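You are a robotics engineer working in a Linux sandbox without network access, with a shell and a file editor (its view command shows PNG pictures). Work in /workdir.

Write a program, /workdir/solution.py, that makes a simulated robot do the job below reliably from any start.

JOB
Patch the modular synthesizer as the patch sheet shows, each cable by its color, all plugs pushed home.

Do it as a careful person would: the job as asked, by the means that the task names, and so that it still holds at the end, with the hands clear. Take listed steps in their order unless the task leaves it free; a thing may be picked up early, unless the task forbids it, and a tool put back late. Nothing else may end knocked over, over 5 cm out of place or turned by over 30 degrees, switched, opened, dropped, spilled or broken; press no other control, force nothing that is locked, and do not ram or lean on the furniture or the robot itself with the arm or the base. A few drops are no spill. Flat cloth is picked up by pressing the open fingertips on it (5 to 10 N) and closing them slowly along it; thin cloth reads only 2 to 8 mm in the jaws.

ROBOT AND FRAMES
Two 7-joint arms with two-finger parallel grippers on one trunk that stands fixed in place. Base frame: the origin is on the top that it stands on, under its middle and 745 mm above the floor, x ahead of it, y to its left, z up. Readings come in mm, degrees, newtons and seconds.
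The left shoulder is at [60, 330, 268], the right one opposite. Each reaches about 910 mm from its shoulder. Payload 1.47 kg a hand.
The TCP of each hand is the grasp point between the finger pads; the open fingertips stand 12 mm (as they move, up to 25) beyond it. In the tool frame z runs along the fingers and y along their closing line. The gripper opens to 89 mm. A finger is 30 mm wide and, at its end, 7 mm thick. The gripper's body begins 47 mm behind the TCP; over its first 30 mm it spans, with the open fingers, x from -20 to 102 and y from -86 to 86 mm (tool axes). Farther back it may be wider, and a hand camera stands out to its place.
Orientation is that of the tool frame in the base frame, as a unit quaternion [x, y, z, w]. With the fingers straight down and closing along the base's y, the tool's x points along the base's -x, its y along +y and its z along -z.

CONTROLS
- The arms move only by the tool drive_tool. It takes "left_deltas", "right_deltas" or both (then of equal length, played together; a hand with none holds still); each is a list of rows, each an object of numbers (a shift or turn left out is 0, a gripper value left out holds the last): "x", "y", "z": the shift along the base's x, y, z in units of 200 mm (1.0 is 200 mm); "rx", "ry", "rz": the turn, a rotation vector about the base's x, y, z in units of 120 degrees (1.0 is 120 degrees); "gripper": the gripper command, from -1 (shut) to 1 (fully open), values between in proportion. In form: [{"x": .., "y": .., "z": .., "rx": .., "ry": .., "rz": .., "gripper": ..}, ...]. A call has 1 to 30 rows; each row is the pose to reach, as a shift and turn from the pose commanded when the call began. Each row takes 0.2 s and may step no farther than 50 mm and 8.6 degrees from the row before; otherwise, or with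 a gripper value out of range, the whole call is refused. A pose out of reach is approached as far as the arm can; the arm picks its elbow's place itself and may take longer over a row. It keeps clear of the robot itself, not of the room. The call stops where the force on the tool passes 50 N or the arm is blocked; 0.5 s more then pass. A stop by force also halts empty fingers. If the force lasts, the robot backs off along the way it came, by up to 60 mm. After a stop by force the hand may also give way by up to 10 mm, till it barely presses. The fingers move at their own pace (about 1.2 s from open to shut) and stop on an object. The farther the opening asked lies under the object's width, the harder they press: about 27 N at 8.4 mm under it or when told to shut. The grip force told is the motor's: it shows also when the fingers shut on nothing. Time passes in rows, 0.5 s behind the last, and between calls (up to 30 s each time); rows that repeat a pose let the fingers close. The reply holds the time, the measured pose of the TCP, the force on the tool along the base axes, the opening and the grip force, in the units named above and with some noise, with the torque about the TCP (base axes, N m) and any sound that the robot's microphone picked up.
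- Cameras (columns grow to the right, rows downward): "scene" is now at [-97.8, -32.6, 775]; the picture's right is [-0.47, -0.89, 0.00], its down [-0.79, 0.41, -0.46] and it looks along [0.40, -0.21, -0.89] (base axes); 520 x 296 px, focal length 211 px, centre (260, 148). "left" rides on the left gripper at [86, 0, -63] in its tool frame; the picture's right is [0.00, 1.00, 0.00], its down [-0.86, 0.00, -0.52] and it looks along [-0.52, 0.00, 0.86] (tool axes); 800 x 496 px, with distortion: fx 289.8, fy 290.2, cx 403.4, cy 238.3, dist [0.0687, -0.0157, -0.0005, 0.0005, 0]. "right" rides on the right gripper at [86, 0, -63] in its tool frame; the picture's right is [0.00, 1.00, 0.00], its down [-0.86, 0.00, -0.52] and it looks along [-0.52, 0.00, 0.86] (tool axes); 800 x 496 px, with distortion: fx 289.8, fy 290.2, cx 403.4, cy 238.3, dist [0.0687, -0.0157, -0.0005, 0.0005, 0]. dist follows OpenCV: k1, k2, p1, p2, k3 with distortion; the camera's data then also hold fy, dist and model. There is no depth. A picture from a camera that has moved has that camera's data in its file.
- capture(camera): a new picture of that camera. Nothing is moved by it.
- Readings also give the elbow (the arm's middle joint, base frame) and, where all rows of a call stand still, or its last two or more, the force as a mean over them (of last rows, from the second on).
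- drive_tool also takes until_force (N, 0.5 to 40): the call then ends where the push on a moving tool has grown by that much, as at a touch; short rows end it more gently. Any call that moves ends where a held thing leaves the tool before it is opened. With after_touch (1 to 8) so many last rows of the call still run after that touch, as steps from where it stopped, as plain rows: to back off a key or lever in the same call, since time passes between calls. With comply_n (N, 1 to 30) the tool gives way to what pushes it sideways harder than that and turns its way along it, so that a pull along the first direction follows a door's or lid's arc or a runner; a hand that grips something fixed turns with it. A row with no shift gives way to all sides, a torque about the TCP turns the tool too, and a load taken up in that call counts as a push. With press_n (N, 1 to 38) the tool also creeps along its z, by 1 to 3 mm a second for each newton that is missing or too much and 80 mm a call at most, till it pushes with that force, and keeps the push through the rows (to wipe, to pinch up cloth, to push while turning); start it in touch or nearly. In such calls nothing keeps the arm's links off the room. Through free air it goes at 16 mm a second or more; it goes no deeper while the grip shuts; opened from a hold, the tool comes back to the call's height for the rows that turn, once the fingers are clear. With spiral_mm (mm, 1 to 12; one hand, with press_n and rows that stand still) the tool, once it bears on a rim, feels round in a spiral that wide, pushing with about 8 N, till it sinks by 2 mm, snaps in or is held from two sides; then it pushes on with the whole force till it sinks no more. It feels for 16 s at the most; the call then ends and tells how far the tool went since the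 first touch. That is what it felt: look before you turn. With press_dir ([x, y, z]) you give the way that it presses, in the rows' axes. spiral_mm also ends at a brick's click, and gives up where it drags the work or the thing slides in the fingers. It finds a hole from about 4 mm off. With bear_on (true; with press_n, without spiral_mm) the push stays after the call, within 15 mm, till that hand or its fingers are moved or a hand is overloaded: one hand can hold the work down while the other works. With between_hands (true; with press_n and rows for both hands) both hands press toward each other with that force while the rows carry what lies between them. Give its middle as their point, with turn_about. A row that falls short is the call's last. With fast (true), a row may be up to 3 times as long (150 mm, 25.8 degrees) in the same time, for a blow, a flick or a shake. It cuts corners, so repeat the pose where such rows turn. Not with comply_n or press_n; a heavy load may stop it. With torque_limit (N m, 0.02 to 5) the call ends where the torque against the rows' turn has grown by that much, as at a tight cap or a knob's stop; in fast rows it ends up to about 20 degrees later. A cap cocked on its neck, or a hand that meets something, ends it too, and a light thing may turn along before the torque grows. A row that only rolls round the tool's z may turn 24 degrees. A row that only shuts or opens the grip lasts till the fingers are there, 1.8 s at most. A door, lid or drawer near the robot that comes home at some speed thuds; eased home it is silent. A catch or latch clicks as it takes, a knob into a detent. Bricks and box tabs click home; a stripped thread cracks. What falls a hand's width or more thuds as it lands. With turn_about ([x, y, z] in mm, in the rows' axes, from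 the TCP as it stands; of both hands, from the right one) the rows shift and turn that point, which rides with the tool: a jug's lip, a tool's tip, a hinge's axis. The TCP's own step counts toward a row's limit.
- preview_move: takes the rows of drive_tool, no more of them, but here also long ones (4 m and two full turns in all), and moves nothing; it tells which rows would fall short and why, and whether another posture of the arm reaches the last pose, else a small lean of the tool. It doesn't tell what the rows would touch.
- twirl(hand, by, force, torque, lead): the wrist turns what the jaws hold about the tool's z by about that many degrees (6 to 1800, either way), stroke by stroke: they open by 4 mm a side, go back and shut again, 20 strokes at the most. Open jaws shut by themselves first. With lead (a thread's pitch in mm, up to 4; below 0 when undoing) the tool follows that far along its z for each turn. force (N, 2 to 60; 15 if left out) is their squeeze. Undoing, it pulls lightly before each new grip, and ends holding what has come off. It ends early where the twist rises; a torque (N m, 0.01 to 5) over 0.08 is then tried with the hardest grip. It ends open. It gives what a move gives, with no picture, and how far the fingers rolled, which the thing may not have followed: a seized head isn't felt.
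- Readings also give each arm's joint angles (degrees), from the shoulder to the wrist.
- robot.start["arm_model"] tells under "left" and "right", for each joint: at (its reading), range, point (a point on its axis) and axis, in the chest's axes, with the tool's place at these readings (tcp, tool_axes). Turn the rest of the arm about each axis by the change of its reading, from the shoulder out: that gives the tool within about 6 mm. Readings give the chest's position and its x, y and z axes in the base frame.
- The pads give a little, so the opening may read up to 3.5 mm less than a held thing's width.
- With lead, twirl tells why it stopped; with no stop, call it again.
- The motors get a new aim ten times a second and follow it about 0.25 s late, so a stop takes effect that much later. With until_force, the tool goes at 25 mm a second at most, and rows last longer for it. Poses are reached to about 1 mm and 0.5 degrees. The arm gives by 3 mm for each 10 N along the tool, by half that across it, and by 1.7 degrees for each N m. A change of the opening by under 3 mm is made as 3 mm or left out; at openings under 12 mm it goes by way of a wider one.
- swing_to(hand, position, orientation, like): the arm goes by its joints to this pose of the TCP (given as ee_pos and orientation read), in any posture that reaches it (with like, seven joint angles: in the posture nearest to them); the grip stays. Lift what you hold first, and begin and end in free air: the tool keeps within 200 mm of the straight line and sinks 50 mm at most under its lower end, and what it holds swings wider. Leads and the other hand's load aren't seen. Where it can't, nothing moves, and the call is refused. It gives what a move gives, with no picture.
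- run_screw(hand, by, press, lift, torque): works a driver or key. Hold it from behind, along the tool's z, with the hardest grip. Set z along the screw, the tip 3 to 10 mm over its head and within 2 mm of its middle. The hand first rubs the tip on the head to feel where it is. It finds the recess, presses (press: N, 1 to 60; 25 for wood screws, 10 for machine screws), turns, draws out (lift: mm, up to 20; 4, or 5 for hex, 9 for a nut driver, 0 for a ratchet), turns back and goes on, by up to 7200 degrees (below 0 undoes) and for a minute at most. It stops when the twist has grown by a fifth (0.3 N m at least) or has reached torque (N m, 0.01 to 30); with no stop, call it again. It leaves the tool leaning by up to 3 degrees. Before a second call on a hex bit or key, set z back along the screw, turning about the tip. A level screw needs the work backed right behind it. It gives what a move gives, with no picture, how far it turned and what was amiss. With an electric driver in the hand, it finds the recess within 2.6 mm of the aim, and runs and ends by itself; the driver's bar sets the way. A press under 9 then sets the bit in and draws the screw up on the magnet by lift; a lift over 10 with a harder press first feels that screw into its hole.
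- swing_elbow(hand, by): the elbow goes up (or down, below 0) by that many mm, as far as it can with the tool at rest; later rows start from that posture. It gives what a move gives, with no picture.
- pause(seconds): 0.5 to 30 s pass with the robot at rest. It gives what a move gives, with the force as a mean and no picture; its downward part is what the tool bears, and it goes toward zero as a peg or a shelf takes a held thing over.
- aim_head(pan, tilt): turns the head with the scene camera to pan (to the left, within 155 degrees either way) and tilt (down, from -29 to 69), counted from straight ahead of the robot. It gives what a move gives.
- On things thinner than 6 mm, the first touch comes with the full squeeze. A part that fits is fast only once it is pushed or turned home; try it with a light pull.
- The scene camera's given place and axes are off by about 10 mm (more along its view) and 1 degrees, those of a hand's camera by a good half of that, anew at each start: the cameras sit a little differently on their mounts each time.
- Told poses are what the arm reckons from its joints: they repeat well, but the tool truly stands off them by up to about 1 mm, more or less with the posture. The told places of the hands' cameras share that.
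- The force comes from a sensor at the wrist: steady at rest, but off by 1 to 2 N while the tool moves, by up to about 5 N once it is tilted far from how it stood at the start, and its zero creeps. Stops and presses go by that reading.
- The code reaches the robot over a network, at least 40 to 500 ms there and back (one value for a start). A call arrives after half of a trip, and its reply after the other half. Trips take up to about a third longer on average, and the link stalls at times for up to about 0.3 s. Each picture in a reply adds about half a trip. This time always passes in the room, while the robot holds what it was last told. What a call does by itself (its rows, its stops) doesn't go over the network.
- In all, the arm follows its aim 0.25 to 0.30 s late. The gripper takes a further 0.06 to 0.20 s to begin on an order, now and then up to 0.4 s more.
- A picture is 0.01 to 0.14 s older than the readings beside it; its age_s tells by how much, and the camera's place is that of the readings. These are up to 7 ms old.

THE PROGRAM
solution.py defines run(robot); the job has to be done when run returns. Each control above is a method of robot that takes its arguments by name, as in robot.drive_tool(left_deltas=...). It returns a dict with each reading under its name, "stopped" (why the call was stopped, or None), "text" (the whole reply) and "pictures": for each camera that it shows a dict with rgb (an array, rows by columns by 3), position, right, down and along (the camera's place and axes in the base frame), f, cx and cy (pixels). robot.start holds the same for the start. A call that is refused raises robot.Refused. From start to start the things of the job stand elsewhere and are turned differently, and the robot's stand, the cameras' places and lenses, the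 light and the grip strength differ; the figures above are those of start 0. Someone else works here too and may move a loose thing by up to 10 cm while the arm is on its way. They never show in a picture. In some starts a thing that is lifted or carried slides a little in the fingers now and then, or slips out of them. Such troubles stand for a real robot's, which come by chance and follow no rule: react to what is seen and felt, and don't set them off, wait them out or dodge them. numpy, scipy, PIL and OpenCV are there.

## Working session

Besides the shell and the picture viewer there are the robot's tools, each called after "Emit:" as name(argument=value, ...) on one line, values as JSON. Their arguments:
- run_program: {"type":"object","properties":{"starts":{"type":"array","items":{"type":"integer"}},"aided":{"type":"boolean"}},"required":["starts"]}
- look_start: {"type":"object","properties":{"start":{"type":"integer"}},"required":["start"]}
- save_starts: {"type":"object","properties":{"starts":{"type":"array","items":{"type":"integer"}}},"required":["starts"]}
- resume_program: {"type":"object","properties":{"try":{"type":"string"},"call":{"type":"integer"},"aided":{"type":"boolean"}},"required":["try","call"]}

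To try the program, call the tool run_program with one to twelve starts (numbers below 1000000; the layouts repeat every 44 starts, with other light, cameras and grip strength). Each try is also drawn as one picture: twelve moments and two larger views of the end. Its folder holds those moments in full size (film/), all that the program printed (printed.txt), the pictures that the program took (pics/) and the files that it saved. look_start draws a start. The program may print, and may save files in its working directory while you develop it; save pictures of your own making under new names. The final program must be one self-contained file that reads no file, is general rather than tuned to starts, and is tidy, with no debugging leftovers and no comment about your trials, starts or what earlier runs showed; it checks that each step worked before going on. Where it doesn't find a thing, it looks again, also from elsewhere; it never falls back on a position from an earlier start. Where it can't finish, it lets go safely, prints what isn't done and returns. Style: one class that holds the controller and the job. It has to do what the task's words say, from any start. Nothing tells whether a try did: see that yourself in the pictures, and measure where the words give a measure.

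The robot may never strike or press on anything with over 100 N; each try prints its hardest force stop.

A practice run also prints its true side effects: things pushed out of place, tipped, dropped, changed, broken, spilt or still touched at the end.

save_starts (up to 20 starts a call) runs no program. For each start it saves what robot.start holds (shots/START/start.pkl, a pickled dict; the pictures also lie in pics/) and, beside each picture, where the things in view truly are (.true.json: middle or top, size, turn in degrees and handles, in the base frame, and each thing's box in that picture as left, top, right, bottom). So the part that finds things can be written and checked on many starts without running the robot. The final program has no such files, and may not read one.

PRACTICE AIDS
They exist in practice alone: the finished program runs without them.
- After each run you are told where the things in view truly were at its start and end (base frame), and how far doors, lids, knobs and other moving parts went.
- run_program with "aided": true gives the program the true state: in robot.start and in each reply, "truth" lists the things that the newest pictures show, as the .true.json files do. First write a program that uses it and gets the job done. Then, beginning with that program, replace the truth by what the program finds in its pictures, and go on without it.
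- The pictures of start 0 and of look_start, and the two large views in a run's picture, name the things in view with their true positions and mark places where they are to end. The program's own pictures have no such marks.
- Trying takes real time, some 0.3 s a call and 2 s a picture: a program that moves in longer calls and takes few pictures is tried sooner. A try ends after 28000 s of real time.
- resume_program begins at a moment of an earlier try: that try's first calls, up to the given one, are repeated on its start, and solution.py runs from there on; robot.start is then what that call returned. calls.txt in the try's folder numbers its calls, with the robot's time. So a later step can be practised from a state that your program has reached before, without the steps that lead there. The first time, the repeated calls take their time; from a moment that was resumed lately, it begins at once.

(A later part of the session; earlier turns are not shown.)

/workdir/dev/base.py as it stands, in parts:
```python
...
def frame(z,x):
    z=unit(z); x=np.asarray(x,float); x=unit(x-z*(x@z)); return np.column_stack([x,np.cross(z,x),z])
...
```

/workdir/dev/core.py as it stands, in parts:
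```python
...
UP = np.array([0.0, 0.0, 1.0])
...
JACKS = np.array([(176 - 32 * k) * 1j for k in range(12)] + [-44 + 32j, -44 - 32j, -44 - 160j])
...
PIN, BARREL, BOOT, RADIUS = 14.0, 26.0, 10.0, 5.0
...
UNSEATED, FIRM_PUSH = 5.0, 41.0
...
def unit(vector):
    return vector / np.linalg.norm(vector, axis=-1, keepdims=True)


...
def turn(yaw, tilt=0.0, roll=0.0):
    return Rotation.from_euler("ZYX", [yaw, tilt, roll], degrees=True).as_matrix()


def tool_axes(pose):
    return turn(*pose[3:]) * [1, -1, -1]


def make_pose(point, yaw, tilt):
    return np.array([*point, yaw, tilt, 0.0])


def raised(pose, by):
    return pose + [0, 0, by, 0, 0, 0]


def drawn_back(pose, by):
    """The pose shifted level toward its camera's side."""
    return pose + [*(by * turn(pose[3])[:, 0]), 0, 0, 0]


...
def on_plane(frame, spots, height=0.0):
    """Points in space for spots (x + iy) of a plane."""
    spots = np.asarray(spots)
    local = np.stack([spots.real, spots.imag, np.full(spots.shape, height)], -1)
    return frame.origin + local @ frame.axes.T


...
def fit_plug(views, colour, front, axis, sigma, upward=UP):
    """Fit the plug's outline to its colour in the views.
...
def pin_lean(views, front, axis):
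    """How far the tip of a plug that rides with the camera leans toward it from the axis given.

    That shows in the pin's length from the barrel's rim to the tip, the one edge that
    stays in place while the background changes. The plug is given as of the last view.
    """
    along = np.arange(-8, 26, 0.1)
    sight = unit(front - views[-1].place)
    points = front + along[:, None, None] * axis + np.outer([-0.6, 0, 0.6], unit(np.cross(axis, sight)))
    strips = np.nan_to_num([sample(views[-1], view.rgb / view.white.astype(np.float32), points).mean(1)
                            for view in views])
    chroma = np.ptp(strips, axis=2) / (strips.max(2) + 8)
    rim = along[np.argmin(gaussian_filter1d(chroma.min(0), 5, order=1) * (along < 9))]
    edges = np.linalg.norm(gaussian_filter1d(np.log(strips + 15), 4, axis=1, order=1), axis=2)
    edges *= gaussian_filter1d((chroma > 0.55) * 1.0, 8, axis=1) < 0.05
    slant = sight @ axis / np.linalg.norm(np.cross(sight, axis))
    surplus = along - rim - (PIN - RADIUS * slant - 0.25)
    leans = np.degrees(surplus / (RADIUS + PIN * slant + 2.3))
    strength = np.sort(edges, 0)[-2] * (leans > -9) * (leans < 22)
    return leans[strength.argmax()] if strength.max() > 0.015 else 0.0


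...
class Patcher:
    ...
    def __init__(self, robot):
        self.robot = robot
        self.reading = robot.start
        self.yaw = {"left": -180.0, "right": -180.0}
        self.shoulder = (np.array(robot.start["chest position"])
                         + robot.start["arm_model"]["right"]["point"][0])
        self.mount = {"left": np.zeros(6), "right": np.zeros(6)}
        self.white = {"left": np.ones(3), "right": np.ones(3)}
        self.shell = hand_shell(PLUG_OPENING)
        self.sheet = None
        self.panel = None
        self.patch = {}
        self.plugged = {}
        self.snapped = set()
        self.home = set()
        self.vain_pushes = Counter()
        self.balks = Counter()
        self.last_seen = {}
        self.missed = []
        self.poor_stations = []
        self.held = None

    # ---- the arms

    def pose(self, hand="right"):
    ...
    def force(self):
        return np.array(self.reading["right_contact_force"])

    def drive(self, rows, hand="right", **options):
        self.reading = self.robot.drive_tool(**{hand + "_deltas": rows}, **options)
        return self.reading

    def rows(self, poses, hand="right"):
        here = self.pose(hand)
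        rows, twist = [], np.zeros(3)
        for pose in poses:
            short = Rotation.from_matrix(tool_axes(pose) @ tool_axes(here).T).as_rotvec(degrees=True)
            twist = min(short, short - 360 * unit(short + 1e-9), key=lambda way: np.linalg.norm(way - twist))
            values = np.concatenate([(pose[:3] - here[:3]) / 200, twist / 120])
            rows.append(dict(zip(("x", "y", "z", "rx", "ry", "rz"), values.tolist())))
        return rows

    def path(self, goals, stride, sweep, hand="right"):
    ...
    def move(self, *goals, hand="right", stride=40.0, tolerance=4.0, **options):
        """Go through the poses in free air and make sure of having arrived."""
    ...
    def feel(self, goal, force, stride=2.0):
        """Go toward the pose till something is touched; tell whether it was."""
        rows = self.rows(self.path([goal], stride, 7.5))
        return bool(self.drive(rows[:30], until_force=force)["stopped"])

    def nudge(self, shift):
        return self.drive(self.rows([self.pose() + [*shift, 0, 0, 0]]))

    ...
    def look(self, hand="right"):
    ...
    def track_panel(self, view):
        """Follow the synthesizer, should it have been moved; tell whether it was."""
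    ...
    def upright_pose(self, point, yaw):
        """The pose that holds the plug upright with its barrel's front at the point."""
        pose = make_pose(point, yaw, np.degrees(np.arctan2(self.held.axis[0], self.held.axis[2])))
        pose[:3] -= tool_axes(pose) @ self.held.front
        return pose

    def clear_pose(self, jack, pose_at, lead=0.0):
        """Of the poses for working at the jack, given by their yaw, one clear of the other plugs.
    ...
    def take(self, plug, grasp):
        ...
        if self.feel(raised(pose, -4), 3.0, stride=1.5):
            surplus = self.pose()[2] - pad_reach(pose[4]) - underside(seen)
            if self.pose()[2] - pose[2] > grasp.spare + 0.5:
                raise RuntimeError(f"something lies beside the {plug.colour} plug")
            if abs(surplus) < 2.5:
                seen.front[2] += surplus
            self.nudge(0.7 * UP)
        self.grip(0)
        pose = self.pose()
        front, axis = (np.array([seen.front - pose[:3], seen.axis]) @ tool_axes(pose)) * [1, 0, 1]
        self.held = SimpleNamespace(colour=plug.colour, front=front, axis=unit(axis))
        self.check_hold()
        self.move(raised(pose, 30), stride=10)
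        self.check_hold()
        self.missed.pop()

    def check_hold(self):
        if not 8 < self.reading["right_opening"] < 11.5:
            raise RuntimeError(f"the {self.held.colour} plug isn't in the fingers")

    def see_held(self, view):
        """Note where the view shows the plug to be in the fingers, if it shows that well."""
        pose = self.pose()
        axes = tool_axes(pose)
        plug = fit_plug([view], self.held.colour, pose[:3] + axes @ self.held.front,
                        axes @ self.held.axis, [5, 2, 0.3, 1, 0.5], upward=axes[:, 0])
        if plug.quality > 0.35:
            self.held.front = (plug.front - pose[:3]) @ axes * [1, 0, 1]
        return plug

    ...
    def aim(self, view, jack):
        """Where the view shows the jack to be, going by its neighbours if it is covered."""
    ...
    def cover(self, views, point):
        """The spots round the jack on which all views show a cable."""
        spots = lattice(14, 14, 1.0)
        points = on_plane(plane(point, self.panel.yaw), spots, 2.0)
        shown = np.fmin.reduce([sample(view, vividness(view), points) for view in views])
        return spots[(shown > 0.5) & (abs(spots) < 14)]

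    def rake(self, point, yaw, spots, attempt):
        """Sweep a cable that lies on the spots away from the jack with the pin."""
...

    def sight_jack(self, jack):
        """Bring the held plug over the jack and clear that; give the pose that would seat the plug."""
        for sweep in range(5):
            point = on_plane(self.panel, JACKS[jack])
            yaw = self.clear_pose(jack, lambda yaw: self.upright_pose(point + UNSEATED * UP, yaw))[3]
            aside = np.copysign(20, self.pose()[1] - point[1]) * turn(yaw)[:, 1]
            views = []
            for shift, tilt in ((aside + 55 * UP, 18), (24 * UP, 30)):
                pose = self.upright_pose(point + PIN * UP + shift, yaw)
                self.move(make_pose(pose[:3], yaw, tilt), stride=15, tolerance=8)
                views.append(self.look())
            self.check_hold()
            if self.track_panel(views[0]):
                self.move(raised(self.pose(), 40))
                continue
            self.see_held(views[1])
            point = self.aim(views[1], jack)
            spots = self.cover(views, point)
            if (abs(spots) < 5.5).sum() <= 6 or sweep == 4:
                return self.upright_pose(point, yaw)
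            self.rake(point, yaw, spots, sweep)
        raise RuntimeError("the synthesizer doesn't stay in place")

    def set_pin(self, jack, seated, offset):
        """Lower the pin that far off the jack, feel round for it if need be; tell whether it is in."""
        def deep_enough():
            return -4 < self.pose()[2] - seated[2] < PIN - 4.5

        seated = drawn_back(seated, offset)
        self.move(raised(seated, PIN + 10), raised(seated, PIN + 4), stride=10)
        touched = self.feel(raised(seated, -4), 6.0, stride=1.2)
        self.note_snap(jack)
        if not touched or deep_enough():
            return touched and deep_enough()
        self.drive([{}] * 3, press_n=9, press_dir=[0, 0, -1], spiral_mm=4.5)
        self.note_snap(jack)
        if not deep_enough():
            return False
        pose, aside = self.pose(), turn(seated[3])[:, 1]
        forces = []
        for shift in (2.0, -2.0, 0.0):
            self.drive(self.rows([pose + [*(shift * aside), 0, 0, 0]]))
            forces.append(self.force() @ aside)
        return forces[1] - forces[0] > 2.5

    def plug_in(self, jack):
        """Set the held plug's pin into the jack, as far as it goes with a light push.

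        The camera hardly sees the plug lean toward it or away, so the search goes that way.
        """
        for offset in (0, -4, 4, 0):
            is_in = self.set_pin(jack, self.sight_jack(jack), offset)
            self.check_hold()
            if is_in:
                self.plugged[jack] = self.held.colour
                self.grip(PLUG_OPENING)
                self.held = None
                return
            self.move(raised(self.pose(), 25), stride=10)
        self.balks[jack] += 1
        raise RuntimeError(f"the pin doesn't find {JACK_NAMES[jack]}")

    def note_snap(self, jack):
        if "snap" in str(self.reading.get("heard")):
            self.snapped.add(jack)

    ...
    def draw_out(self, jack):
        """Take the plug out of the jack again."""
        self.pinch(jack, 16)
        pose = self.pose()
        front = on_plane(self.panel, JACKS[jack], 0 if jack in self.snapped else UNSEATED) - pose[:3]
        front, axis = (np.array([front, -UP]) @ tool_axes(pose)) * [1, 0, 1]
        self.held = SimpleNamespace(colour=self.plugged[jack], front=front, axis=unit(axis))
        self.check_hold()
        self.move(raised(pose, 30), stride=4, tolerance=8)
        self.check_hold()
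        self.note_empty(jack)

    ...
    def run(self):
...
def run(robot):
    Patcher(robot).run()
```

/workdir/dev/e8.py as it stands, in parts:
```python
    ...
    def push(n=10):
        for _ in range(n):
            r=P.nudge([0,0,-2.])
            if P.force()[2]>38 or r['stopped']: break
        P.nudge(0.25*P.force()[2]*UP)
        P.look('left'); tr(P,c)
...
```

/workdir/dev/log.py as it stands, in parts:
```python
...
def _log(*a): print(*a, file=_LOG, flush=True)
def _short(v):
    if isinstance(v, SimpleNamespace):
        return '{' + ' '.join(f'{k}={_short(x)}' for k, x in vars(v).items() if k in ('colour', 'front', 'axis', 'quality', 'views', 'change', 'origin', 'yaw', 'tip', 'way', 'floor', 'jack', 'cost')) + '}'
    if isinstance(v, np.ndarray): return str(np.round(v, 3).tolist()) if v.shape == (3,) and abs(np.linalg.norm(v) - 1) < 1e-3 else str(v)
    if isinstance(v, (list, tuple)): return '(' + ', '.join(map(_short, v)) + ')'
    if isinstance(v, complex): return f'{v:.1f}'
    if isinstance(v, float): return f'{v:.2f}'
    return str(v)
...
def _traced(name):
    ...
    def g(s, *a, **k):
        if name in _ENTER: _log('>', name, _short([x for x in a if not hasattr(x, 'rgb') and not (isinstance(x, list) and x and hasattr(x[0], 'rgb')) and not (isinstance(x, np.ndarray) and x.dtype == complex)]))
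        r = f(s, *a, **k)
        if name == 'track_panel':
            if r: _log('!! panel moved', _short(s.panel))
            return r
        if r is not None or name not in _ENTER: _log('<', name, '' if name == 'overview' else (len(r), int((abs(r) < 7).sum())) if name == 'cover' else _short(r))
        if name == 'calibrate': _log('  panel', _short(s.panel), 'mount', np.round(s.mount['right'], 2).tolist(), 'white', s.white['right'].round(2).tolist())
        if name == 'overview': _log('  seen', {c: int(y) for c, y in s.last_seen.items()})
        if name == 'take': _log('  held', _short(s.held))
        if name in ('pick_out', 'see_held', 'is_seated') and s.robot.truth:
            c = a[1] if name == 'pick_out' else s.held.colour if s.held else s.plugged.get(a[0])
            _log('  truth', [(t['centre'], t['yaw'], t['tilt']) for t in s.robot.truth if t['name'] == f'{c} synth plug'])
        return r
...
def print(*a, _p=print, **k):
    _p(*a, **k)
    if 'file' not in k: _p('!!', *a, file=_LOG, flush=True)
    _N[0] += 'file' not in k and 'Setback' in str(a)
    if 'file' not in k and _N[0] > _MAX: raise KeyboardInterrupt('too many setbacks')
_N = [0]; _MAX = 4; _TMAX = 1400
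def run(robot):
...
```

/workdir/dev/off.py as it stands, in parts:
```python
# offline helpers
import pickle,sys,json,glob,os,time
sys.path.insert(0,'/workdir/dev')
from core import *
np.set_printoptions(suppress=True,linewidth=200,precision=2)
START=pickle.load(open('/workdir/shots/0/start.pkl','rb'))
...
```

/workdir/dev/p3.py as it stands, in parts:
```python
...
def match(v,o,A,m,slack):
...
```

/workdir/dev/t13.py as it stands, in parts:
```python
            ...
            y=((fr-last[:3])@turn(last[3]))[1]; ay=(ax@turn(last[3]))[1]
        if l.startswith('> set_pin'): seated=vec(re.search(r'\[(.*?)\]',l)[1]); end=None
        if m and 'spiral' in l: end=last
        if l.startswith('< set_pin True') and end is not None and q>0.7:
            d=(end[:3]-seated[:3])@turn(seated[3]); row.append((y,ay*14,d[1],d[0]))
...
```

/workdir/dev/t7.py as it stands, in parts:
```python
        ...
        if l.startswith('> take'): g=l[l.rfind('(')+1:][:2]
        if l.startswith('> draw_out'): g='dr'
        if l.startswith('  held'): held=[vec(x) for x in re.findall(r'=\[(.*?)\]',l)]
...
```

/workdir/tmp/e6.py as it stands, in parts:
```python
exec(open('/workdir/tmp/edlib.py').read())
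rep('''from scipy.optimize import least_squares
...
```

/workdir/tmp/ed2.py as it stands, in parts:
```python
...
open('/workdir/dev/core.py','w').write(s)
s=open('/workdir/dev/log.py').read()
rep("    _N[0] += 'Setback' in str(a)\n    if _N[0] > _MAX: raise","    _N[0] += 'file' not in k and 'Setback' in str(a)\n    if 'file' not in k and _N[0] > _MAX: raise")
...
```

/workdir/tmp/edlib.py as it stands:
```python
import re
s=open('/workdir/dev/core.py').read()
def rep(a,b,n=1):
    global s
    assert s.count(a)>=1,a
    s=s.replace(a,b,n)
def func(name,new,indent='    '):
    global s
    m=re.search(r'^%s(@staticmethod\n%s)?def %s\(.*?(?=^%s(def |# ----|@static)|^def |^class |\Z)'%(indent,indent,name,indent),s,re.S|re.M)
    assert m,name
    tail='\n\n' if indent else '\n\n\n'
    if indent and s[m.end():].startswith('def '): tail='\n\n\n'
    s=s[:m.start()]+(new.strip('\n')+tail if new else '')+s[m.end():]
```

```bash
cd /workdir && cat > tmp/e6b.py <<'EOF'
exec(open('/workdir/tmp/edlib.py').read())
rep('strength = np.sort(edges, 0)[-2] * (leans > -9) * (leans < 22)','strength = np.median(edges, 0) * (leans > -12) * (leans < 22)')
rep('''        self.held = None

    # ---- the arms''','''        self.held = None
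        self.off_centre = []

    # ---- the arms''')
func('see_held','''
    def see_held(self, views):
        """Note how the views, of which the last is the hand's present one, show the plug to be held."""
        def slide():
            plug = fit_plug(views[-1:], held.colour, pose[:3] + axes @ held.front, axes @ held.axis,
                            [5, 2, 0.3, 1, 0.5], upward=axes[:, 0])
            front = (plug.front - pose[:3]) @ axes
            if plug.quality > 0.6:
                self.off_centre.append(front[1])
            if plug.quality > 0.35:
                held.front = front * [1, 0, 1]
            if self.off_centre:
                held.front[1] = 0.7 * np.median(self.off_centre)

        held, pose = self.held, self.pose()
        axes = tool_axes(pose)
        slide()
        lean = max(pin_lean(views, pose[:3] + axes @ held.front, axes @ held.axis), -held.leaned)
        if abs(lean) > 3:
            axis = turn(0, lean) @ held.axis
            held.front, held.axis, held.leaned = held.front + 19 * (axis - held.axis), axis, held.leaned + lean
            slide()
        if held.axis[0] > np.sin(np.radians(56)):
            raise RuntimeError(f"the {held.colour} plug has turned in the fingers")
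''')
rep('''        pose = self.pose()
        front, axis = (np.array([seen.front - pose[:3], seen.axis]) @ tool_axes(pose)) * [1, 0, 1]
        self.held = SimpleNamespace(colour=plug.colour, front=front, axis=unit(axis))
        self.check_hold()
        self.move(raised(pose, 30), stride=10)
''','''        self.note_held(plug.colour, seen.front, seen.axis)
        self.move(raised(self.pose(), 30), stride=10)
''')
rep('''    def check_hold(self):''','''    def note_held(self, colour, front, axis):
        """Note the plug that the fingers have just shut on, in the tool frame."""
        pose = self.pose()
        front, axis = (np.array([front - pose[:3], axis]) @ tool_axes(pose)) * [1, 0, 1]
        self.held = SimpleNamespace(colour=colour, front=front, axis=unit(axis), leaned=0.0)
        self.check_hold()

    def check_hold(self):''')
rep('''        pose = self.pose()
        front = on_plane(self.panel, JACKS[jack], 0 if jack in self.snapped else UNSEATED) - pose[:3]
        front, axis = (np.array([front, -UP]) @ tool_axes(pose)) * [1, 0, 1]
        self.held = SimpleNamespace(colour=self.plugged[jack], front=front, axis=unit(axis))
        self.check_hold()
        self.move(raised(pose, 30), stride=4, tolerance=8)
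''','''        front = on_plane(self.panel, JACKS[jack], 0 if jack in self.snapped else UNSEATED)
        self.note_held(self.plugged[jack], front, -UP)
        self.move(raised(self.pose(), 30), stride=4, tolerance=8)
''')
func('sight_jack','''
    def sight_jack(self, jack):
        """Bring the held plug over the jack and clear that; give the pose that would seat the plug."""
        def over(point):
            return self.clear_pose(jack, lambda yaw: self.upright_pose(point + UNSEATED * UP, yaw))[3]

        for sweep in range(5):
            point = on_plane(self.panel, JACKS[jack])
            yaw = over(point)
            aside = np.copysign(20, self.pose()[1] - point[1]) * turn(yaw)[:, 1]
            views = []
            for share, height, tilt in ((1, 55, 18), (0.5, 45, 12), (-0.4, 34, 24), (0, 24, 30)):
                pose = self.upright_pose(point + (PIN + height) * UP + share * aside, yaw)
                self.move(make_pose(pose[:3], yaw, tilt), stride=15, tolerance=8)
                views.append(self.look())
            self.check_hold()
            if self.track_panel(views[0]):
                self.move(raised(self.pose(), 40))
                continue
            self.see_held(views)
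            point = self.aim(views[-1], jack)
            spots = self.cover(views, point)
            if (abs(spots) < 5.5).sum() <= 6 or sweep == 4:
                return self.upright_pose(point, over(point))
            self.rake(point, over(point), spots, sweep)
        raise RuntimeError("the synthesizer doesn't stay in place")
''')
func('set_pin','''
    def set_pin(self, jack, seated, offset):
        """Lower the pin that far off the jack and feel round for it; tell whether it is held there."""
        def deep_enough():
            self.note_snap(jack)
            return -4 < self.pose()[2] - seated[2] < PIN - 4.5

        seated = drawn_back(seated, offset)
        self.move(raised(seated, PIN + 10), raised(seated, PIN + 4), stride=10)
        if not self.feel(raised(seated, -4), 5.0, stride=1.2):
            return False
        if not deep_enough():
            self.drive([{}] * 3, press_n=7, press_dir=[0, 0, -1], spiral_mm=3.5)
        if not deep_enough():
            return False
        aside = turn(seated[3])[:, 1]
        forces = []
        for shift in (2, -4, 2):
            self.nudge(shift * aside)
            forces.append(self.force() @ aside)
        return forces[1] - forces[0] > 1.5
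''')
rep('''        """Set the held plug's pin into the jack, as far as it goes with a light push.

        The camera hardly sees the plug lean toward it or away, so the search goes that way.
        """
        for offset in (0, -4, 4, 0):''','''        """Set the held plug's pin into the jack, as far as it goes with a light push.

        The camera sees least well how far the tip is from it, so the search goes that way.
        """
        for offset in (0, -3, 3, 0):''')
open('/workdir/dev/core.py','w').write(s)
s=open('/workdir/dev/log.py').read()
rep("if name == 'take': _log('  held', _short(s.held))","if name == 'take': _log('  held', _short(s.held))\n        if name == 'see_held': _log('< see_held', _short(SimpleNamespace(colour=s.held.colour, front=s.pose()[:3] + tool_axes(s.pose()) @ s.held.front, axis=tool_axes(s.pose()) @ s.held.axis, quality=_Q[0])), 'raw lean %.1f total %.1f y %.1f' % (_Q[1], s.held.leaned, s.held.front[1]))")
rep("if r is not None or name not in _ENTER:","if name != 'see_held' and (r is not None or name not in _ENTER):")
rep("    return r\ndef print","    _Q[0] = r.quality\n    return r\n_Q = [0, 0]; _pl = pin_lean\ndef pin_lean(*a):\n    _Q[1] = _pl(*a)\n    return _Q[1]\ndef print")
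rep("_MAX = 4; _TMAX = 1400","_MAX = 5; _TMAX = 1900")
open('/workdir/dev/log.py','w').write(s)
EOF
python3 tmp/e6b.py && cd dev && python3 -c "
from off import *
print(turn(0,10)@np.array([0.5,0,0.866]))
" && cat t3.py | head -40; cat t4.py | head -30
```

```text
[0.64 0.   0.77]
from t4 import *
for r,ns,pl,cs in ((0,(19,21,23),{},('blue','red')),(0,None,{2:'blue',13:'blue'},('red','green')),(0,None,{2:'blue',13:'blue',5:'red',6:'red'},('green','yellow')),(3,None,{2:'blue',13:'blue',5:'red',6:'red'},('green','yellow')),(5,None,{2:'blue',13:'blue',5:'red',6:'red'},('green','yellow'))):
    R=f'/workdir/runs/015_start{r}'; P,L=setup(R); M=sorted(runpics(R))
    if ns is None:
        n0=int(re.search(r'> advance \(%s\)\n   #(\d+)'%cs[0],L)[1]); ns=[n for n in M if n>=n0][:3]
    views=[see(P,runpic(R,n)) for n in ns]; P.plugged=dict(pl); P.home=set(pl)
    print(r,[P.track_panel(v) for v in views]); P.review(views); assert P.plugged==pl
    for c in cs:
        t=time.time(); s=P.plan_station(views,c,P.patch[c]); print('  ',c,s.tip,s.way,s.floor,s.jack,round(s.cost),round(time.time()-t,1))
P.plugged.update({7:'y',10:'y'})
for j in (9,14,8,0):
  for lean,front in ((30,[-3.6,0,36.9]),(40,[0,0,34])):
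    P.held=SimpleNamespace(front=np.array(front),axis=np.array([np.sin(np.radians(lean)),0,np.cos(np.radians(lean))]))
    print(j,lean,P.clear_pose(j,lambda yaw:P.upright_pose(on_plane(P.panel,JACKS[j],5),yaw))[3]-P.panel.yaw)
R='/workdir/runs/015_start3'; P,L=setup(R); P.plugged={5:'red'}
views=[see(P,runpic(R,n)) for n in (172,174,176)]; print([(p.front,p.axis,p.quality) for p in P.pick_out(views,'red')])
from off import *
import re
def setup(R):
    L=open(R+'/log.txt').read(); P=patcher()
    m=re.search(r'panel \{origin=\[(.*?)\] yaw=(.*?)\} mount (\[.*?\]) white (\[.*?\])',L)
    P.panel=plane([float(x) for x in m[1].split()],float(m[2])); P.mount['right']=np.array(eval(m[3])); P.white['right']=np.array(eval(m[4]))
    P.sheet=plane([560,-200,160]); P.patch={'red': [5, 6], 'yellow': [7, 10], 'green': [9, 14], 'blue': [2, 13], 'pink': [0, 8]}
    return P,L
def vec(s): return np.array([float(x) for x in s.replace(',',' ').split()])
def lays(R):
    P,L=setup(R)
    for m in re.finditer(r'> lay_out .*?tip=(\S+) way=(\S+) floor=(\S+) jack=(\d+).*?< pick_out \((.*?)\)\n',L,re.S):
        tip,way,floor,jack=complex(m[1]),complex(m[2]),float(m[3]),int(m[4])
        span=((JACKS[jack]-tip)/way).imag; side=np.sign(span); out=[]
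        for p in re.finditer(r'colour=(\w+) front=\[(.*?)\] axis=\[(.*?)\]',m[5]):
            f,a=vec(p[2]),vec(p[3]); d=(in_plane(P.panel,f-13*a)-tip)/way
            out.append(f'{p[1]} along {d.real:.0f} aside {d.imag*side:.0f} twist {side*wrap(bearing(-a)-P.panel.yaw-np.angle(way,True)):.0f} z {f[2]-13*a[2]-5-floor:.1f}')
        print(R[-7:],tip,int(way.real),floor,jack,'span',span,out)
if __name__=='__main__':
  for r in (0,2,3,5): lays(f'/workdir/runs/015_start{r}')
  for r in (0,3,5):
    R=f'/workdir/runs/015_start{r}'; P,L=setup(R); M=runpics(R); bad=[]; low=[]
    for n in sorted(M):
        if n<225 or n>560: continue
        d=runpic(R,n); v=see(P,d); lay=P.sight_panel(v)
        if lay and len(lay.found)>=4 and lay.score>=9:
            s=in_plane(P.panel,on_plane(lay.frame,lay.shift))
            if abs(s)>4: bad.append((n,int(s.real),int(s.imag),len(lay.found),round(lay.score)))
        if d['state']['right_opening']>80 and n>280:
            for j,c in ((2,'blue'),(13,'blue'),(5,'red'),(6,'red')):
```

```bash
cd /workdir && sed -i 's/P.held=SimpleNamespace(front/P.held=SimpleNamespace(leaned=0,front/' dev/t3.py && (cd dev && time python3 t3.py 2>&1 | tail -30) && cp dev/core.py dev/core_v6.py && cat dev/core.py dev/log.py > solution.py && python3 -m pyflakes dev/core.py; python3 -c "import ast;ast.parse(open('/workdir/solution.py').read())"
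```

```text
0 [np.False_, np.False_, np.False_]
   blue (-39+90j) (1+0j) 54.8 13 11 0.3
   red (-39+144j) (1+0j) 54.8 5 0 0.3
0 [np.False_, np.False_, np.False_]
   red (-39-144j) (1+0j) 54.8 5 0 0.3
   green (-39+54j) (1+0j) 54.8 9 4 0.2
0 [np.False_, np.False_, np.False_]
   green (-57-348j) (1+0j) 9.0 14 80 0.7
   yellow (-39-324j) (1+0j) 9.0 10 18 2.0
3 [np.False_, np.False_, np.False_]
   green (-66-354j) (1+0j) 9.0 14 76 0.4
   yellow (-39-324j) (1+0j) 9.0 10 18 2.0
5 [np.False_, np.False_, np.False_]
   green (-66-354j) (1+0j) 9.0 14 79 0.4
   yellow (-30-324j) (1+0j) 9.0 10 18 1.8
9 30 0.0
9 40 0.0
14 30 -30.0
14 40 -45.0
8 30 0.0
8 40 0.0
0 30 0.0
0 40 -30.0
[(array([ 211.86, -450.  ,   59.8 ]), array([-0.98, -0.21, -0.  ]), np.float32(0.8661749))]
real	0m16.504s
user	0m15.887s
sys	0m0.509s
python3.13: No module named pyflakes
```

Emit:
run_program(starts=[1,4,6,7], aided=true)

```text
start 1: the program ran to its end; ended at 1287 s after 754 calls; force stops 1, the hardest at 50 N; side effects: none; picture: runs/018_start1/film.png
truly, at the start (base frame, mm): red synth cable middle [303.0, 30.0, 11.0]; yellow synth cable middle [295.0, -562.0, 11.0]; yellow synth plug middle [186.0, -544.0, 14.0], turned -91.0 degrees; yellow synth plug middle [185.0, -577.0, 14.0], turned -91.0 degrees; green synth cable middle [304.0, 98.0, 11.0]; blue synth cable middle [293.0, -630.0, 11.0]; blue synth plug middle [185.0, -612.0, 14.0], turned -91.0 degrees; blue synth plug middle [184.0, -645.0, 14.0], turned -91.0 degrees; pink synth cable middle [302.0, -38.0, 11.0]; patch sheet middle [567.0, -259.0, 133.0], turned -89.0 degrees
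truly, at the end (base frame, mm): red synth cable middle [273.0, -315.0, 83.0]; red synth plug middle [245.0, -283.0, 65.0], turned 102.0 degrees; red synth plug middle [245.0, -315.0, 65.0], turned 101.0 degrees; yellow synth cable middle [249.0, -378.0, 77.0]; yellow synth plug middle [245.0, -347.0, 65.0], turned -83.0 degrees; yellow synth plug middle [243.0, -443.0, 65.0], turned 100.0 degrees; green synth cable middle [180.0, -420.0, 79.0]; green synth plug middle [244.0, -411.0, 65.0], turned -20.0 degrees; green synth plug middle [199.0, -459.0, 65.0], turned 96.0 degrees; blue synth cable middle [239.0, -273.0, 81.0]; blue synth plug middle [247.0, -187.0, 65.0], turned 96.0 degrees; blue synth plug middle [201.0, -331.0, 65.0], turned 85.0 degrees; pink synth cable middle [236.0, -239.0, 99.0]; pink synth plug middle [244.0, -379.0, 65.0], turned -102.0 degrees; modular synthesizer middle [253.0, -299.0, 38.0], turned -91.0 degrees; yellow band t-shirt middle [312.0, 308.0, 35.0], its own corners (two of the hem, then the upper outer ends) [[354.0, 335.0, 1.0], [314.0, 298.0, 1.0], [199.0, 335.0, 1.0], [282.0, 344.0, 1.0]], the middle of its top edge [280.0, 329.0, 59.0], 16% lying open
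truly, parts that move: piano eighth octave c key slides from 0 (shut) to 10 (open) mm: -0 at the start, -0 to -0 on the way, -0 at the end; piano seventh octave b key slides from 0 (shut) to 10 (open) mm: -0 at the start, -0 to -0 on the way, -0 at the end; piano seventh octave a key slides from 0 (shut) to 10 (open) mm: -0 at the start, -0 to -0 on the way, -0 at the end; piano seventh octave g key slides from 0 (shut) to 10 (open) mm: -0 at the start, -0 to -0 on the way, -0 at the end; piano seventh octave a sharp key slides from 0 (shut) to 10 (open) mm: -0 at the start, -0 to -0 on the way, -0 at the end; piano seventh octave g sharp key slides from 0 (shut) to 10 (open) mm: -0 at the start, -0 to -0 on the way, -0 at the end; piano seventh octave f key slides from 0 (shut) to 10 (open) mm: -0 at the start, -0 to -0 on the way, -0 at the end; piano seventh octave e key slides from 0 (shut) to 10 (open) mm: -0 at the start, -0 to -0 on the way, -0 at the end
Setback: there is no plug in AMPLIFIER LEVEL.
Setback: the plug in ENVELOPE GATE isn't home.
All cables are patched and pushed home.

start 4: the program ran to its end; ended at 1104 s after 629 calls; force stops 0; side effects: none; picture: runs/018_start4/film.png
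truly, at the start (base frame, mm): red synth cable middle [284.0, 27.0, 11.0]; red synth plug middle [174.0, 41.0, 14.0], turned -89.0 degrees; red synth plug middle [175.0, 7.0, 14.0], turned -89.0 degrees; yellow synth cable middle [299.0, -565.0, 11.0]; yellow synth plug middle [189.0, -551.0, 14.0], turned -89.0 degrees; yellow synth plug middle [190.0, -585.0, 14.0], turned -89.0 degrees; green synth cable middle [282.0, 95.0, 11.0]; green synth plug middle [172.0, 109.0, 14.0], turned -89.0 degrees; green synth plug middle [173.0, 75.0, 14.0], turned -89.0 degrees; blue synth cable middle [300.0, -633.0, 11.0]; blue synth plug middle [191.0, -619.0, 14.0], turned -89.0 degrees; blue synth plug middle [192.0, -653.0, 14.0], turned -89.0 degrees; pink synth cable middle [285.0, -41.0, 11.0]; pink synth plug middle [176.0, -27.0, 14.0], turned -89.0 degrees; pink synth plug middle [177.0, -61.0, 14.0], turned -89.0 degrees; patch sheet middle [572.0, -224.0, 133.0], turned -93.0 degrees
truly, at the end (base frame, mm): red synth cable middle [266.0, -289.0, 80.0]; red synth plug middle [239.0, -288.0, 65.0], turned 96.0 degrees; red synth plug middle [240.0, -321.0, 65.0], turned 102.0 degrees; yellow synth cable middle [248.0, -385.0, 75.0]; yellow synth plug middle [240.0, -352.0, 65.0], turned -79.0 degrees; yellow synth plug middle [243.0, -448.0, 65.0], turned 88.0 degrees; green synth cable middle [242.0, -433.0, 74.0]; green synth plug middle [242.0, -416.0, 65.0], turned -67.0 degrees; green synth plug middle [199.0, -465.0, 65.0], turned 55.0 degrees; blue synth cable middle [196.0, -267.0, 82.0]; blue synth plug middle [196.0, -338.0, 65.0], turned -89.0 degrees; blue synth plug middle [236.0, -192.0, 65.0], turned 82.0 degrees; pink synth cable middle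 [221.0, -252.0, 95.0]; pink synth plug middle [235.0, -129.0, 65.0], turned 67.0 degrees; pink synth plug middle [241.0, -384.0, 65.0], turned -117.0 degrees; modular synthesizer middle [247.0, -304.0, 38.0], turned -89.0 degrees
truly, parts that move: piano eighth octave c key slides from 0 (shut) to 10 (open) mm: -0 at the start, -0 to -0 on the way, -0 at the end; piano seventh octave b key slides from 0 (shut) to 10 (open) mm: -0 at the start, -0 to -0 on the way, -0 at the end; piano seventh octave a key slides from 0 (shut) to 10 (open) mm: -0 at the start, -0 to -0 on the way, -0 at the end; piano seventh octave g key slides from 0 (shut) to 10 (open) mm: -0 at the start, -0 to -0 on the way, -0 at the end
All cables are patched and pushed home.

start 6: the program ran to its end; ended at 1827 s after 931 calls; force stops 1, the hardest at 69 N; side effects: none; picture: runs/018_start6/film.png
truly, at the start (base frame, mm): red synth cable middle [308.0, 28.0, 11.0]; red synth plug middle [199.0, 46.0, 14.0], turned -91.0 degrees; yellow synth cable middle [302.0, -564.0, 11.0]; yellow synth plug middle [193.0, -546.0, 14.0], turned -91.0 degrees; yellow synth plug middle [193.0, -580.0, 14.0], turned -91.0 degrees; green synth cable middle [309.0, 96.0, 11.0]; green synth plug middle [200.0, 114.0, 14.0], turned -91.0 degrees; green synth plug middle [200.0, 80.0, 14.0], turned -91.0 degrees; blue synth cable middle [301.0, -632.0, 11.0]; blue synth plug middle [192.0, -614.0, 14.0], turned -91.0 degrees; blue synth plug middle [192.0, -648.0, 14.0], turned -91.0 degrees; pink synth cable middle [307.0, -41.0, 11.0]; patch sheet middle [570.0, -214.0, 133.0], turned -92.0 degrees; synth kit board middle [285.0, -269.0, 5.0], turned -91.0 degrees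; yellow band t-shirt middle [312.0, 308.0, 35.0], its own corners (two of the hem, then the upper outer ends) [[354.0, 335.0, 1.0], [314.0, 298.0, 1.0], [199.0, 335.0, 1.0], [282.0, 344.0, 1.0]], the middle of its top edge [280.0, 329.0, 59.0], 16% lying open; modular synthesizer middle [260.0, -302.0, 38.0], turned -91.0 degrees
truly, at the end (base frame, mm): red synth cable middle [257.0, -287.0, 82.0]; red synth plug middle [252.0, -317.0, 65.0], turned -97.0 degrees; red synth plug middle [253.0, -285.0, 65.0], turned 88.0 degrees; yellow synth cable middle [256.0, -379.0, 77.0]; yellow synth plug middle [252.0, -349.0, 65.0], turned -81.0 degrees; yellow synth plug middle [251.0, -445.0, 65.0], turned 89.0 degrees; green synth cable middle [252.0, -443.0, 86.0]; green synth plug middle [251.0, -413.0, 65.0], turned 100.0 degrees; green synth plug middle [207.0, -461.0, 65.0], turned 53.0 degrees; blue synth cable middle [269.0, -280.0, 78.0]; blue synth plug middle [254.0, -189.0, 65.0], turned 124.0 degrees; blue synth plug middle [208.0, -333.0, 65.0], turned -45.0 degrees; pink synth cable middle [236.0, -249.0, 104.0]; pink synth plug middle [252.0, -381.0, 65.0], turned -122.0 degrees; modular synthesizer middle [260.0, -301.0, 38.0], turned -91.0 degrees; yellow band t-shirt middle [312.0, 308.0, 35.0], its own corners (two of the hem, then the upper outer ends) [[354.0, 335.0, 1.0], [314.0, 298.0, 1.0], [199.0, 335.0, 1.0], [282.0, 344.0, 1.0]], the middle of its top edge [280.0, 329.0, 59.0], 16% lying open
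truly, parts that move: piano eighth octave c key slides from 0 (shut) to 10 (open) mm: -0 at the start, -0 to -0 on the way, -0 at the end; piano seventh octave b key slides from 0 (shut) to 10 (open) mm: -0 at the start, -0 to -0 on the way, -0 at the end; piano seventh octave a key slides from 0 (shut) to 10 (open) mm: -0 at the start, -0 to -0 on the way, -0 at the end; piano seventh octave a sharp key slides from 0 (shut) to 10 (open) mm: -0 at the start, -0 to -0 on the way, -0 at the end; piano seventh octave g key slides from 0 (shut) to 10 (open) mm: -0 at the start, -0 to -0 on the way, -0 at the end; piano seventh octave f key slides from 0 (shut) to 10 (open) mm: -0 at the start, -0 to -0 on the way, -0 at the end; piano seventh octave g sharp key slides from 0 (shut) to 10 (open) mm: -0 at the start, -0 to -0 on the way, -0 at the end
Setback: the blue plug has turned in the fingers.
Setback: the green plug has turned in the fingers.
Setback: the plug in ENVELOPE GATE isn't home.
All cables are patched and pushed home.

start 7: the program ran to its end; ended at 1507 s after 964 calls; force stops 0; side effects: none; picture: runs/018_start7/film.png
truly, at the start (base frame, mm): red synth cable middle [307.0, 25.0, 11.0]; yellow synth cable middle [295.0, -568.0, 11.0]; yellow synth plug middle [186.0, -548.0, 14.0], turned -91.0 degrees; yellow synth plug middle [185.0, -582.0, 14.0], turned -91.0 degrees; green synth cable middle [308.0, 92.0, 11.0]; blue synth cable middle [293.0, -636.0, 11.0]; blue synth plug middle [184.0, -616.0, 14.0], turned -91.0 degrees; blue synth plug middle [184.0, -650.0, 14.0], turned -91.0 degrees; pink synth cable middle [306.0, -44.0, 11.0]; patch sheet middle [574.0, -302.0, 133.0], turned -91.0 degrees; synth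 kit board middle [281.0, -272.0, 5.0], turned -91.0 degrees; modular synthesizer middle [255.0, -305.0, 38.0], turned -91.0 degrees
truly, at the end (base frame, mm): red synth cable middle [272.0, -284.0, 87.0]; red synth plug middle [248.0, -320.0, 65.0], turned -91.0 degrees; red synth plug middle [248.0, -288.0, 65.0], turned 92.0 degrees; yellow synth cable middle [246.0, -404.0, 77.0]; yellow synth plug middle [247.0, -352.0, 65.0], turned -84.0 degrees; yellow synth plug middle [245.0, -448.0, 65.0], turned 87.0 degrees; green synth cable middle [235.0, -431.0, 73.0]; green synth plug middle [246.0, -416.0, 65.0], turned -65.0 degrees; green synth plug middle [201.0, -463.0, 65.0], turned 48.0 degrees; blue synth cable middle [239.0, -287.0, 75.0]; blue synth plug middle [203.0, -335.0, 65.0], turned 83.0 degrees; pink synth cable middle [240.0, -245.0, 101.0]; pink synth plug middle [246.0, -384.0, 69.0], turned -119.0 degrees; modular synthesizer middle [256.0, -304.0, 38.0], turned -91.0 degrees; synth kit board middle [281.0, -272.0, 5.0], turned -91.0 degrees; patch sheet middle [574.0, -302.0, 133.0], turned -91.0 degrees
truly, parts that move: piano eighth octave c key slides from 0 (shut) to 10 (open) mm: -0 at the start, -0 to -0 on the way, -0 at the end; piano seventh octave b key slides from 0 (shut) to 10 (open) mm: -0 at the start, -0 to -0 on the way, -0 at the end; piano seventh octave a key slides from 0 (shut) to 10 (open) mm: -0 at the start, -0 to -0 on the way, -0 at the end; piano seventh octave g key slides from 0 (shut) to 10 (open) mm: -0 at the start, -0 to -0 on the way, -0 at the end; piano seventh octave a sharp key slides from 0 (shut) to 10 (open) mm: -0 at the start, -0 to -0 on the way, -0 at the end; piano seventh octave g sharp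 key slides from 0 (shut) to 10 (open) mm: -0 at the start, -0 to -0 on the way, -0 at the end; piano seventh octave f sharp key slides from 0 (shut) to 10 (open) mm: -0 at the start, -0 to -0 on the way, -0 at the end; piano seventh octave f key slides from 0 (shut) to 10 (open) mm: -0 at the start, -0 to -0 on the way, -0 at the end
Setback: the plug in FILTER IN isn't home.
Setback: the plug in ENVELOPE GATE isn't home.
Setback: the plug in ENVELOPE GATE isn't home.
Setback: the plug in ENVELOPE GATE isn't home.
Setback: the plug in ENVELOPE GATE isn't home.
Setback: the plug in ENVELOPE GATE isn't home.
```

```bash
cd /workdir && cat > dev/st.py <<'EOF'
# python3 dev/st.py run... : per set_pin: true tilt, offsets, depth at touch, spiral time and sink, wiggle
import re,sys,ast,numpy as np,glob
np.set_printoptions(suppress=True,precision=1)
for R in sys.argv[1:]:
  for D in sorted(glob.glob(f'/workdir/runs/{R}*')):
    L=open(D+'/log.txt').read().split('\n'); print('==',D.split('/')[-1])
    vec=lambda s:np.array([float(x) for x in re.findall(r'-?\d+\.?\d*',s)])
    g='';calls=None;tr=None
    for i,l in enumerate(L):
        if l.startswith('> take'): g=l[l.rfind('(')+1:][:2]
        if l.startswith('> draw_out'): g='dr'
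        if l.startswith('< see_held'):
            fr=vec(re.search(r'front=\[(.*?)\]',l)[1]); q=float(re.search(r'quality=(-?[\d.]+)',l)[1]); c=re.search(r'colour=(\w+)',l)[1]; tr=None; ln=l[l.find('raw lean')+9:].replace('total ','')
            if L[i+1].startswith('  truth'):
                T=[t for t in ast.literal_eval(L[i+1][8:]) if np.linalg.norm(np.array(t[0])-fr)<25]; tr=T[0][2]-{'30':0,'40':10,'48':18,'dr':0}[g] if T else None
        if l.startswith('> set_pin'): v=vec(l); j=int(v[0]); seat=v[1:4]; calls=[]
        m=re.match(r'   #(\d+) t(\d+) r\d+ \[(.*?)\] \[.*?\] F \[(.*?)\]',l)
        if m and calls is not None: calls.append((int(m[1]),int(m[2]),vec(m[3]),vec(m[4]),l))
        if l.startswith('< set_pin'):
            n=3 if 'spiral' in calls[min(2,len(calls)-1)][4] else 2
            w=[k[3][1].item() for k in calls[n:n+2]]
            print(f'#{calls[0][0]} {c[:3]} {j} {g} q{q:.1f} T{tr} L{ln}',' | '.join(f"{k[2]-seat} {k[1]-p[1]}s" for p,k in list(zip(calls,calls[1:n]))[-1:]),f'w{w[1]-w[0]:.1f}' if len(w)==2 else '',l[10:].replace('True','')); calls=None
        if l.startswith('< is_seated') and L[i+1].startswith('  truth'):
            f=vec(re.search(r'front=\[(.*?)\]',L[i-1])[1]); T=[t for t in ast.literal_eval(L[i+1][8:]) if np.linalg.norm(np.array(t[0])-f)<22]
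            if T and (T[0][0][2]!=65 or abs(f[2]-55)>0.8): print('     seat',f[2],re.search(r'quality=(-?[\d.]{3,4})',L[i-1])[1],T[0][0][2],l[12:])
EOF
python3 dev/st.py 018 | sed -e 's/  */ /g' | cut -c1-120
```

```text
== 018_start1
#55 blu 2 30 q0.9 T1 L0.1 0.0 y -0.6 [0.3 0.5 4.6] 14s w10.0 
#93 blu 13 30 q0.9 T0 L-0.1 0.0 y -0.4 [0.7 0. 9.3] 2s w7.7 
#179 red 5 30 q0.9 T1 L2.2 0.0 y -0.4 [0.3 0.2 6.4] 3s w9.7 
#216 red 6 30 q0.8 T1 L0.0 0.0 y -0.4 [0.6 0.2 8.6] 3s w6.6 
#295 yel 10 30 q0.8 T1 L1.5 0.0 y -0.4 [0.3 0.6 9. ] 3s w7.4 
#332 yel 7 30 q0.9 T1 L0.1 0.0 y -0.4 [ 2.5 -0.4 4.8] 12s w10.0 
#415 gre 14 30 q0.4 T1 L12.1 12.1 y -0.4 [0.1 0.9 6.4] 17s w1.9 
#453 gre 9 40 q0.8 T1 L0.6 0.0 y -0.4 [0.8 0.6 6.6] 4s w7.8 
#531 gre 14 dr q0.8 T1 L2.1 0.0 y -0.3 [0. 0.1 4. ] 3s w6.2 
#566 gre 9 30 q0.7 T5 L6.7 6.7 y 0.1 [0.9 0.4 6.7] 3s w8.5 
#643 pin 0 30 q0.7 T1 L0.8 0.0 y -0.3 [0.5 0.3 3.6] 3s w6.6 
#680 pin 8 30 q0.8 T1 L-1.2 0.0 y 0.1 [0.9 0.1 3.2] 17s w8.1 
 seat 59.3 0.96 70.0 False
== 018_start4
#55 blu 2 30 q0.9 T1 L0.4 0.0 y -2.5 [0.2 0.9 8.8] 2s w6.1 
#92 blu 13 30 q0.9 T1 L-2.4 0.0 y -2.4 [0.7 1.1 8. ] 3s w7.9 
#176 red 5 30 q0.8 T1 L2.2 0.0 y -2.5 [1.8 1.2 5. ] 10s w10.6 
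#214 red 6 30 q0.7 T3 L1.0 0.0 y -2.5 [0.5 1. 8.5] 3s w8.2 
#302 yel 10 30 q0.7 T1 L-4.0 0.0 y -2.4 [0. 0.7 5.4] 4s w8.3 
#340 yel 7 30 q0.8 T1 L0.0 0.0 y -2.4 [0.5 0.5 4. ] 12s w8.6 
#420 gre 14 30 q0.0 T4 L-0.2 0.0 y -2.4 [-1. 3.6 6.6] 10s w6.3 
#458 gre 9 48 q0.9 T0 L-2.5 0.0 y -2.4 [-0.9 0.2 4.8] 10s w8.6 
 seat 53.2 0.78 65.0 True
#539 pin 0 30 q0.8 T2 L3.3 3.3 y -2.3 [0. 1.2 5.5] 10s w7.4 
#577 pin 8 40 q0.8 T2 L1.6 0.0 y -2.3 [0. 0.5 9.3] 2s w7.6 
== 018_start6
#55 blu 2 30 q0.9 T1 L1.8 0.0 y -1.6 [0.2 0.5 5.7] 3s w8.7 
#93 blu 13 30 q1.0 T1 L14.3 14.3 y -1.8 [-0.8 -1.4 6.5] 11s w0.2 False
#108 blu 13 30 q0.9 T20 L7.6 22.0 y -1.8 [-3.1 0.4 12.2] 3s False
#120 blu 13 30 q0.9 T21 L0.0 22.0 y -1.9 [ 2.9 -0.2 6.3] 3s w-0.2 False
#178 blu 2 dr q1.0 T2 L2.1 0.0 y -1.8 [0. 0.3 9.4] 3s w6.3 
#224 blu 2 dr q1.0 T1 L1.3 0.0 y -1.8 [ 1.6 -0.2 5.3] 18s w9.4 
#261 blu 13 40 q0.6 T1 L7.6 7.6 y -1.8 [-1. 1.9 5.9] 7s w7.9 
 seat 50.8 0.78 65.0 True
#364 red 5 30 q0.9 T1 L3.1 3.1 y -1.8 [-0.4 0.2 9. ] 3s w6.5 
#401 red 6 30 q0.8 T1 L1.6 0.0 y -1.8 [0.5 0.4 6. ] 3s w9.2 
#492 yel 10 30 q0.6 T1 L2.0 0.0 y -1.8 [-0.5 0. 6.6] 4s w7.1 
#529 yel 7 30 q0.7 T1 L3.5 3.5 y -1.7 [-2.9 0.2 4.6] 12s w7.6 
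#612 gre 14 30 q0.5 T1 L4.2 4.2 y -1.7 [0.4 0.9 4.3] 10s w8.0 
#727 gre 9 30 q0.5 T3 L1.0 0.0 y -1.7 [-0.9 -1. 5.6] 5s w8.3 
#807 pin 0 30 q0.9 T1 L0.0 0.0 y -1.7 [-2.3 0. 5.3] 6s w6.9 
#845 pin 8 30 q0.8 T1 L3.6 3.6 y -1.8 [0.4 0.5 8.5] 3s w6.2 
 seat 60.3 0.69 71.0 False
== 018_start7
#55 blu 13 30 q0.9 T3 L4.0 4.0 y -1.0 [ 0.3 -0.3 6.1] 3s w9.8 
#92 blu 2 30 q0.9 T1 L2.0 0.0 y -1.0 [ 0. -0.1 8.3] 3s w6.5 
#171 red 5 30 q0.9 T3 L2.1 0.0 y -1.0 [-2.1 -1.1 7.3] 9s w9.5 
#209 red 6 30 q0.9 T1 L2.2 0.0 y -1.0 [1.4 0.4 3.7] 17s w11.2 
 seat 58.9 0.96 70.0 False
#323 yel 10 30 q0.9 T3 L4.1 4.1 y -1.0 [ 1.2 -0.9 4.9] 10s w8.0 
#387 yel 7 40 q0.9 T1 L-2.5 3.6 y -1.0 [ 1.3 -0.5 5.6] 3s w7.4 
#469 gre 14 30 q0.4 T3 L4.8 4.8 y -1.0 [-0.8 0.6 5.6] 15s w7.4 
#507 gre 9 40 q0.7 T1 L0.0 0.0 y -1.1 [-1.5 1.2 3.7] 12s w6.9 
 seat 53.2 0.80 65.0 True
#592 pin 0 30 q0.9 T4 L4.3 4.3 y -1.2 [ 1.3 -0.6 5.7] 3s w6.6 
#682 pin 8 30 q0.8 T1 L2.7 0.0 y -1.3 [-0.7 0.2 8.4] 3s w7.0 
 seat 59.1 0.95 70.0 False
 seat 58.6 0.96 69.0 False
#808 pin 8 dr q0.9 T2 L1.6 0.0 y -1.3 [-0.3 0.7 3.7] 9s w10.8 
 seat 57.5 0.95 68.0 False
 seat 58.6 0.95 70.0 False
#935 pin 8 dr q0.9 T0 L0.1 3.6 y -1.3 [-0.2 -0.1 9.2] 3s w8.2 
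 seat 58.3 0.96 69.0 False
```

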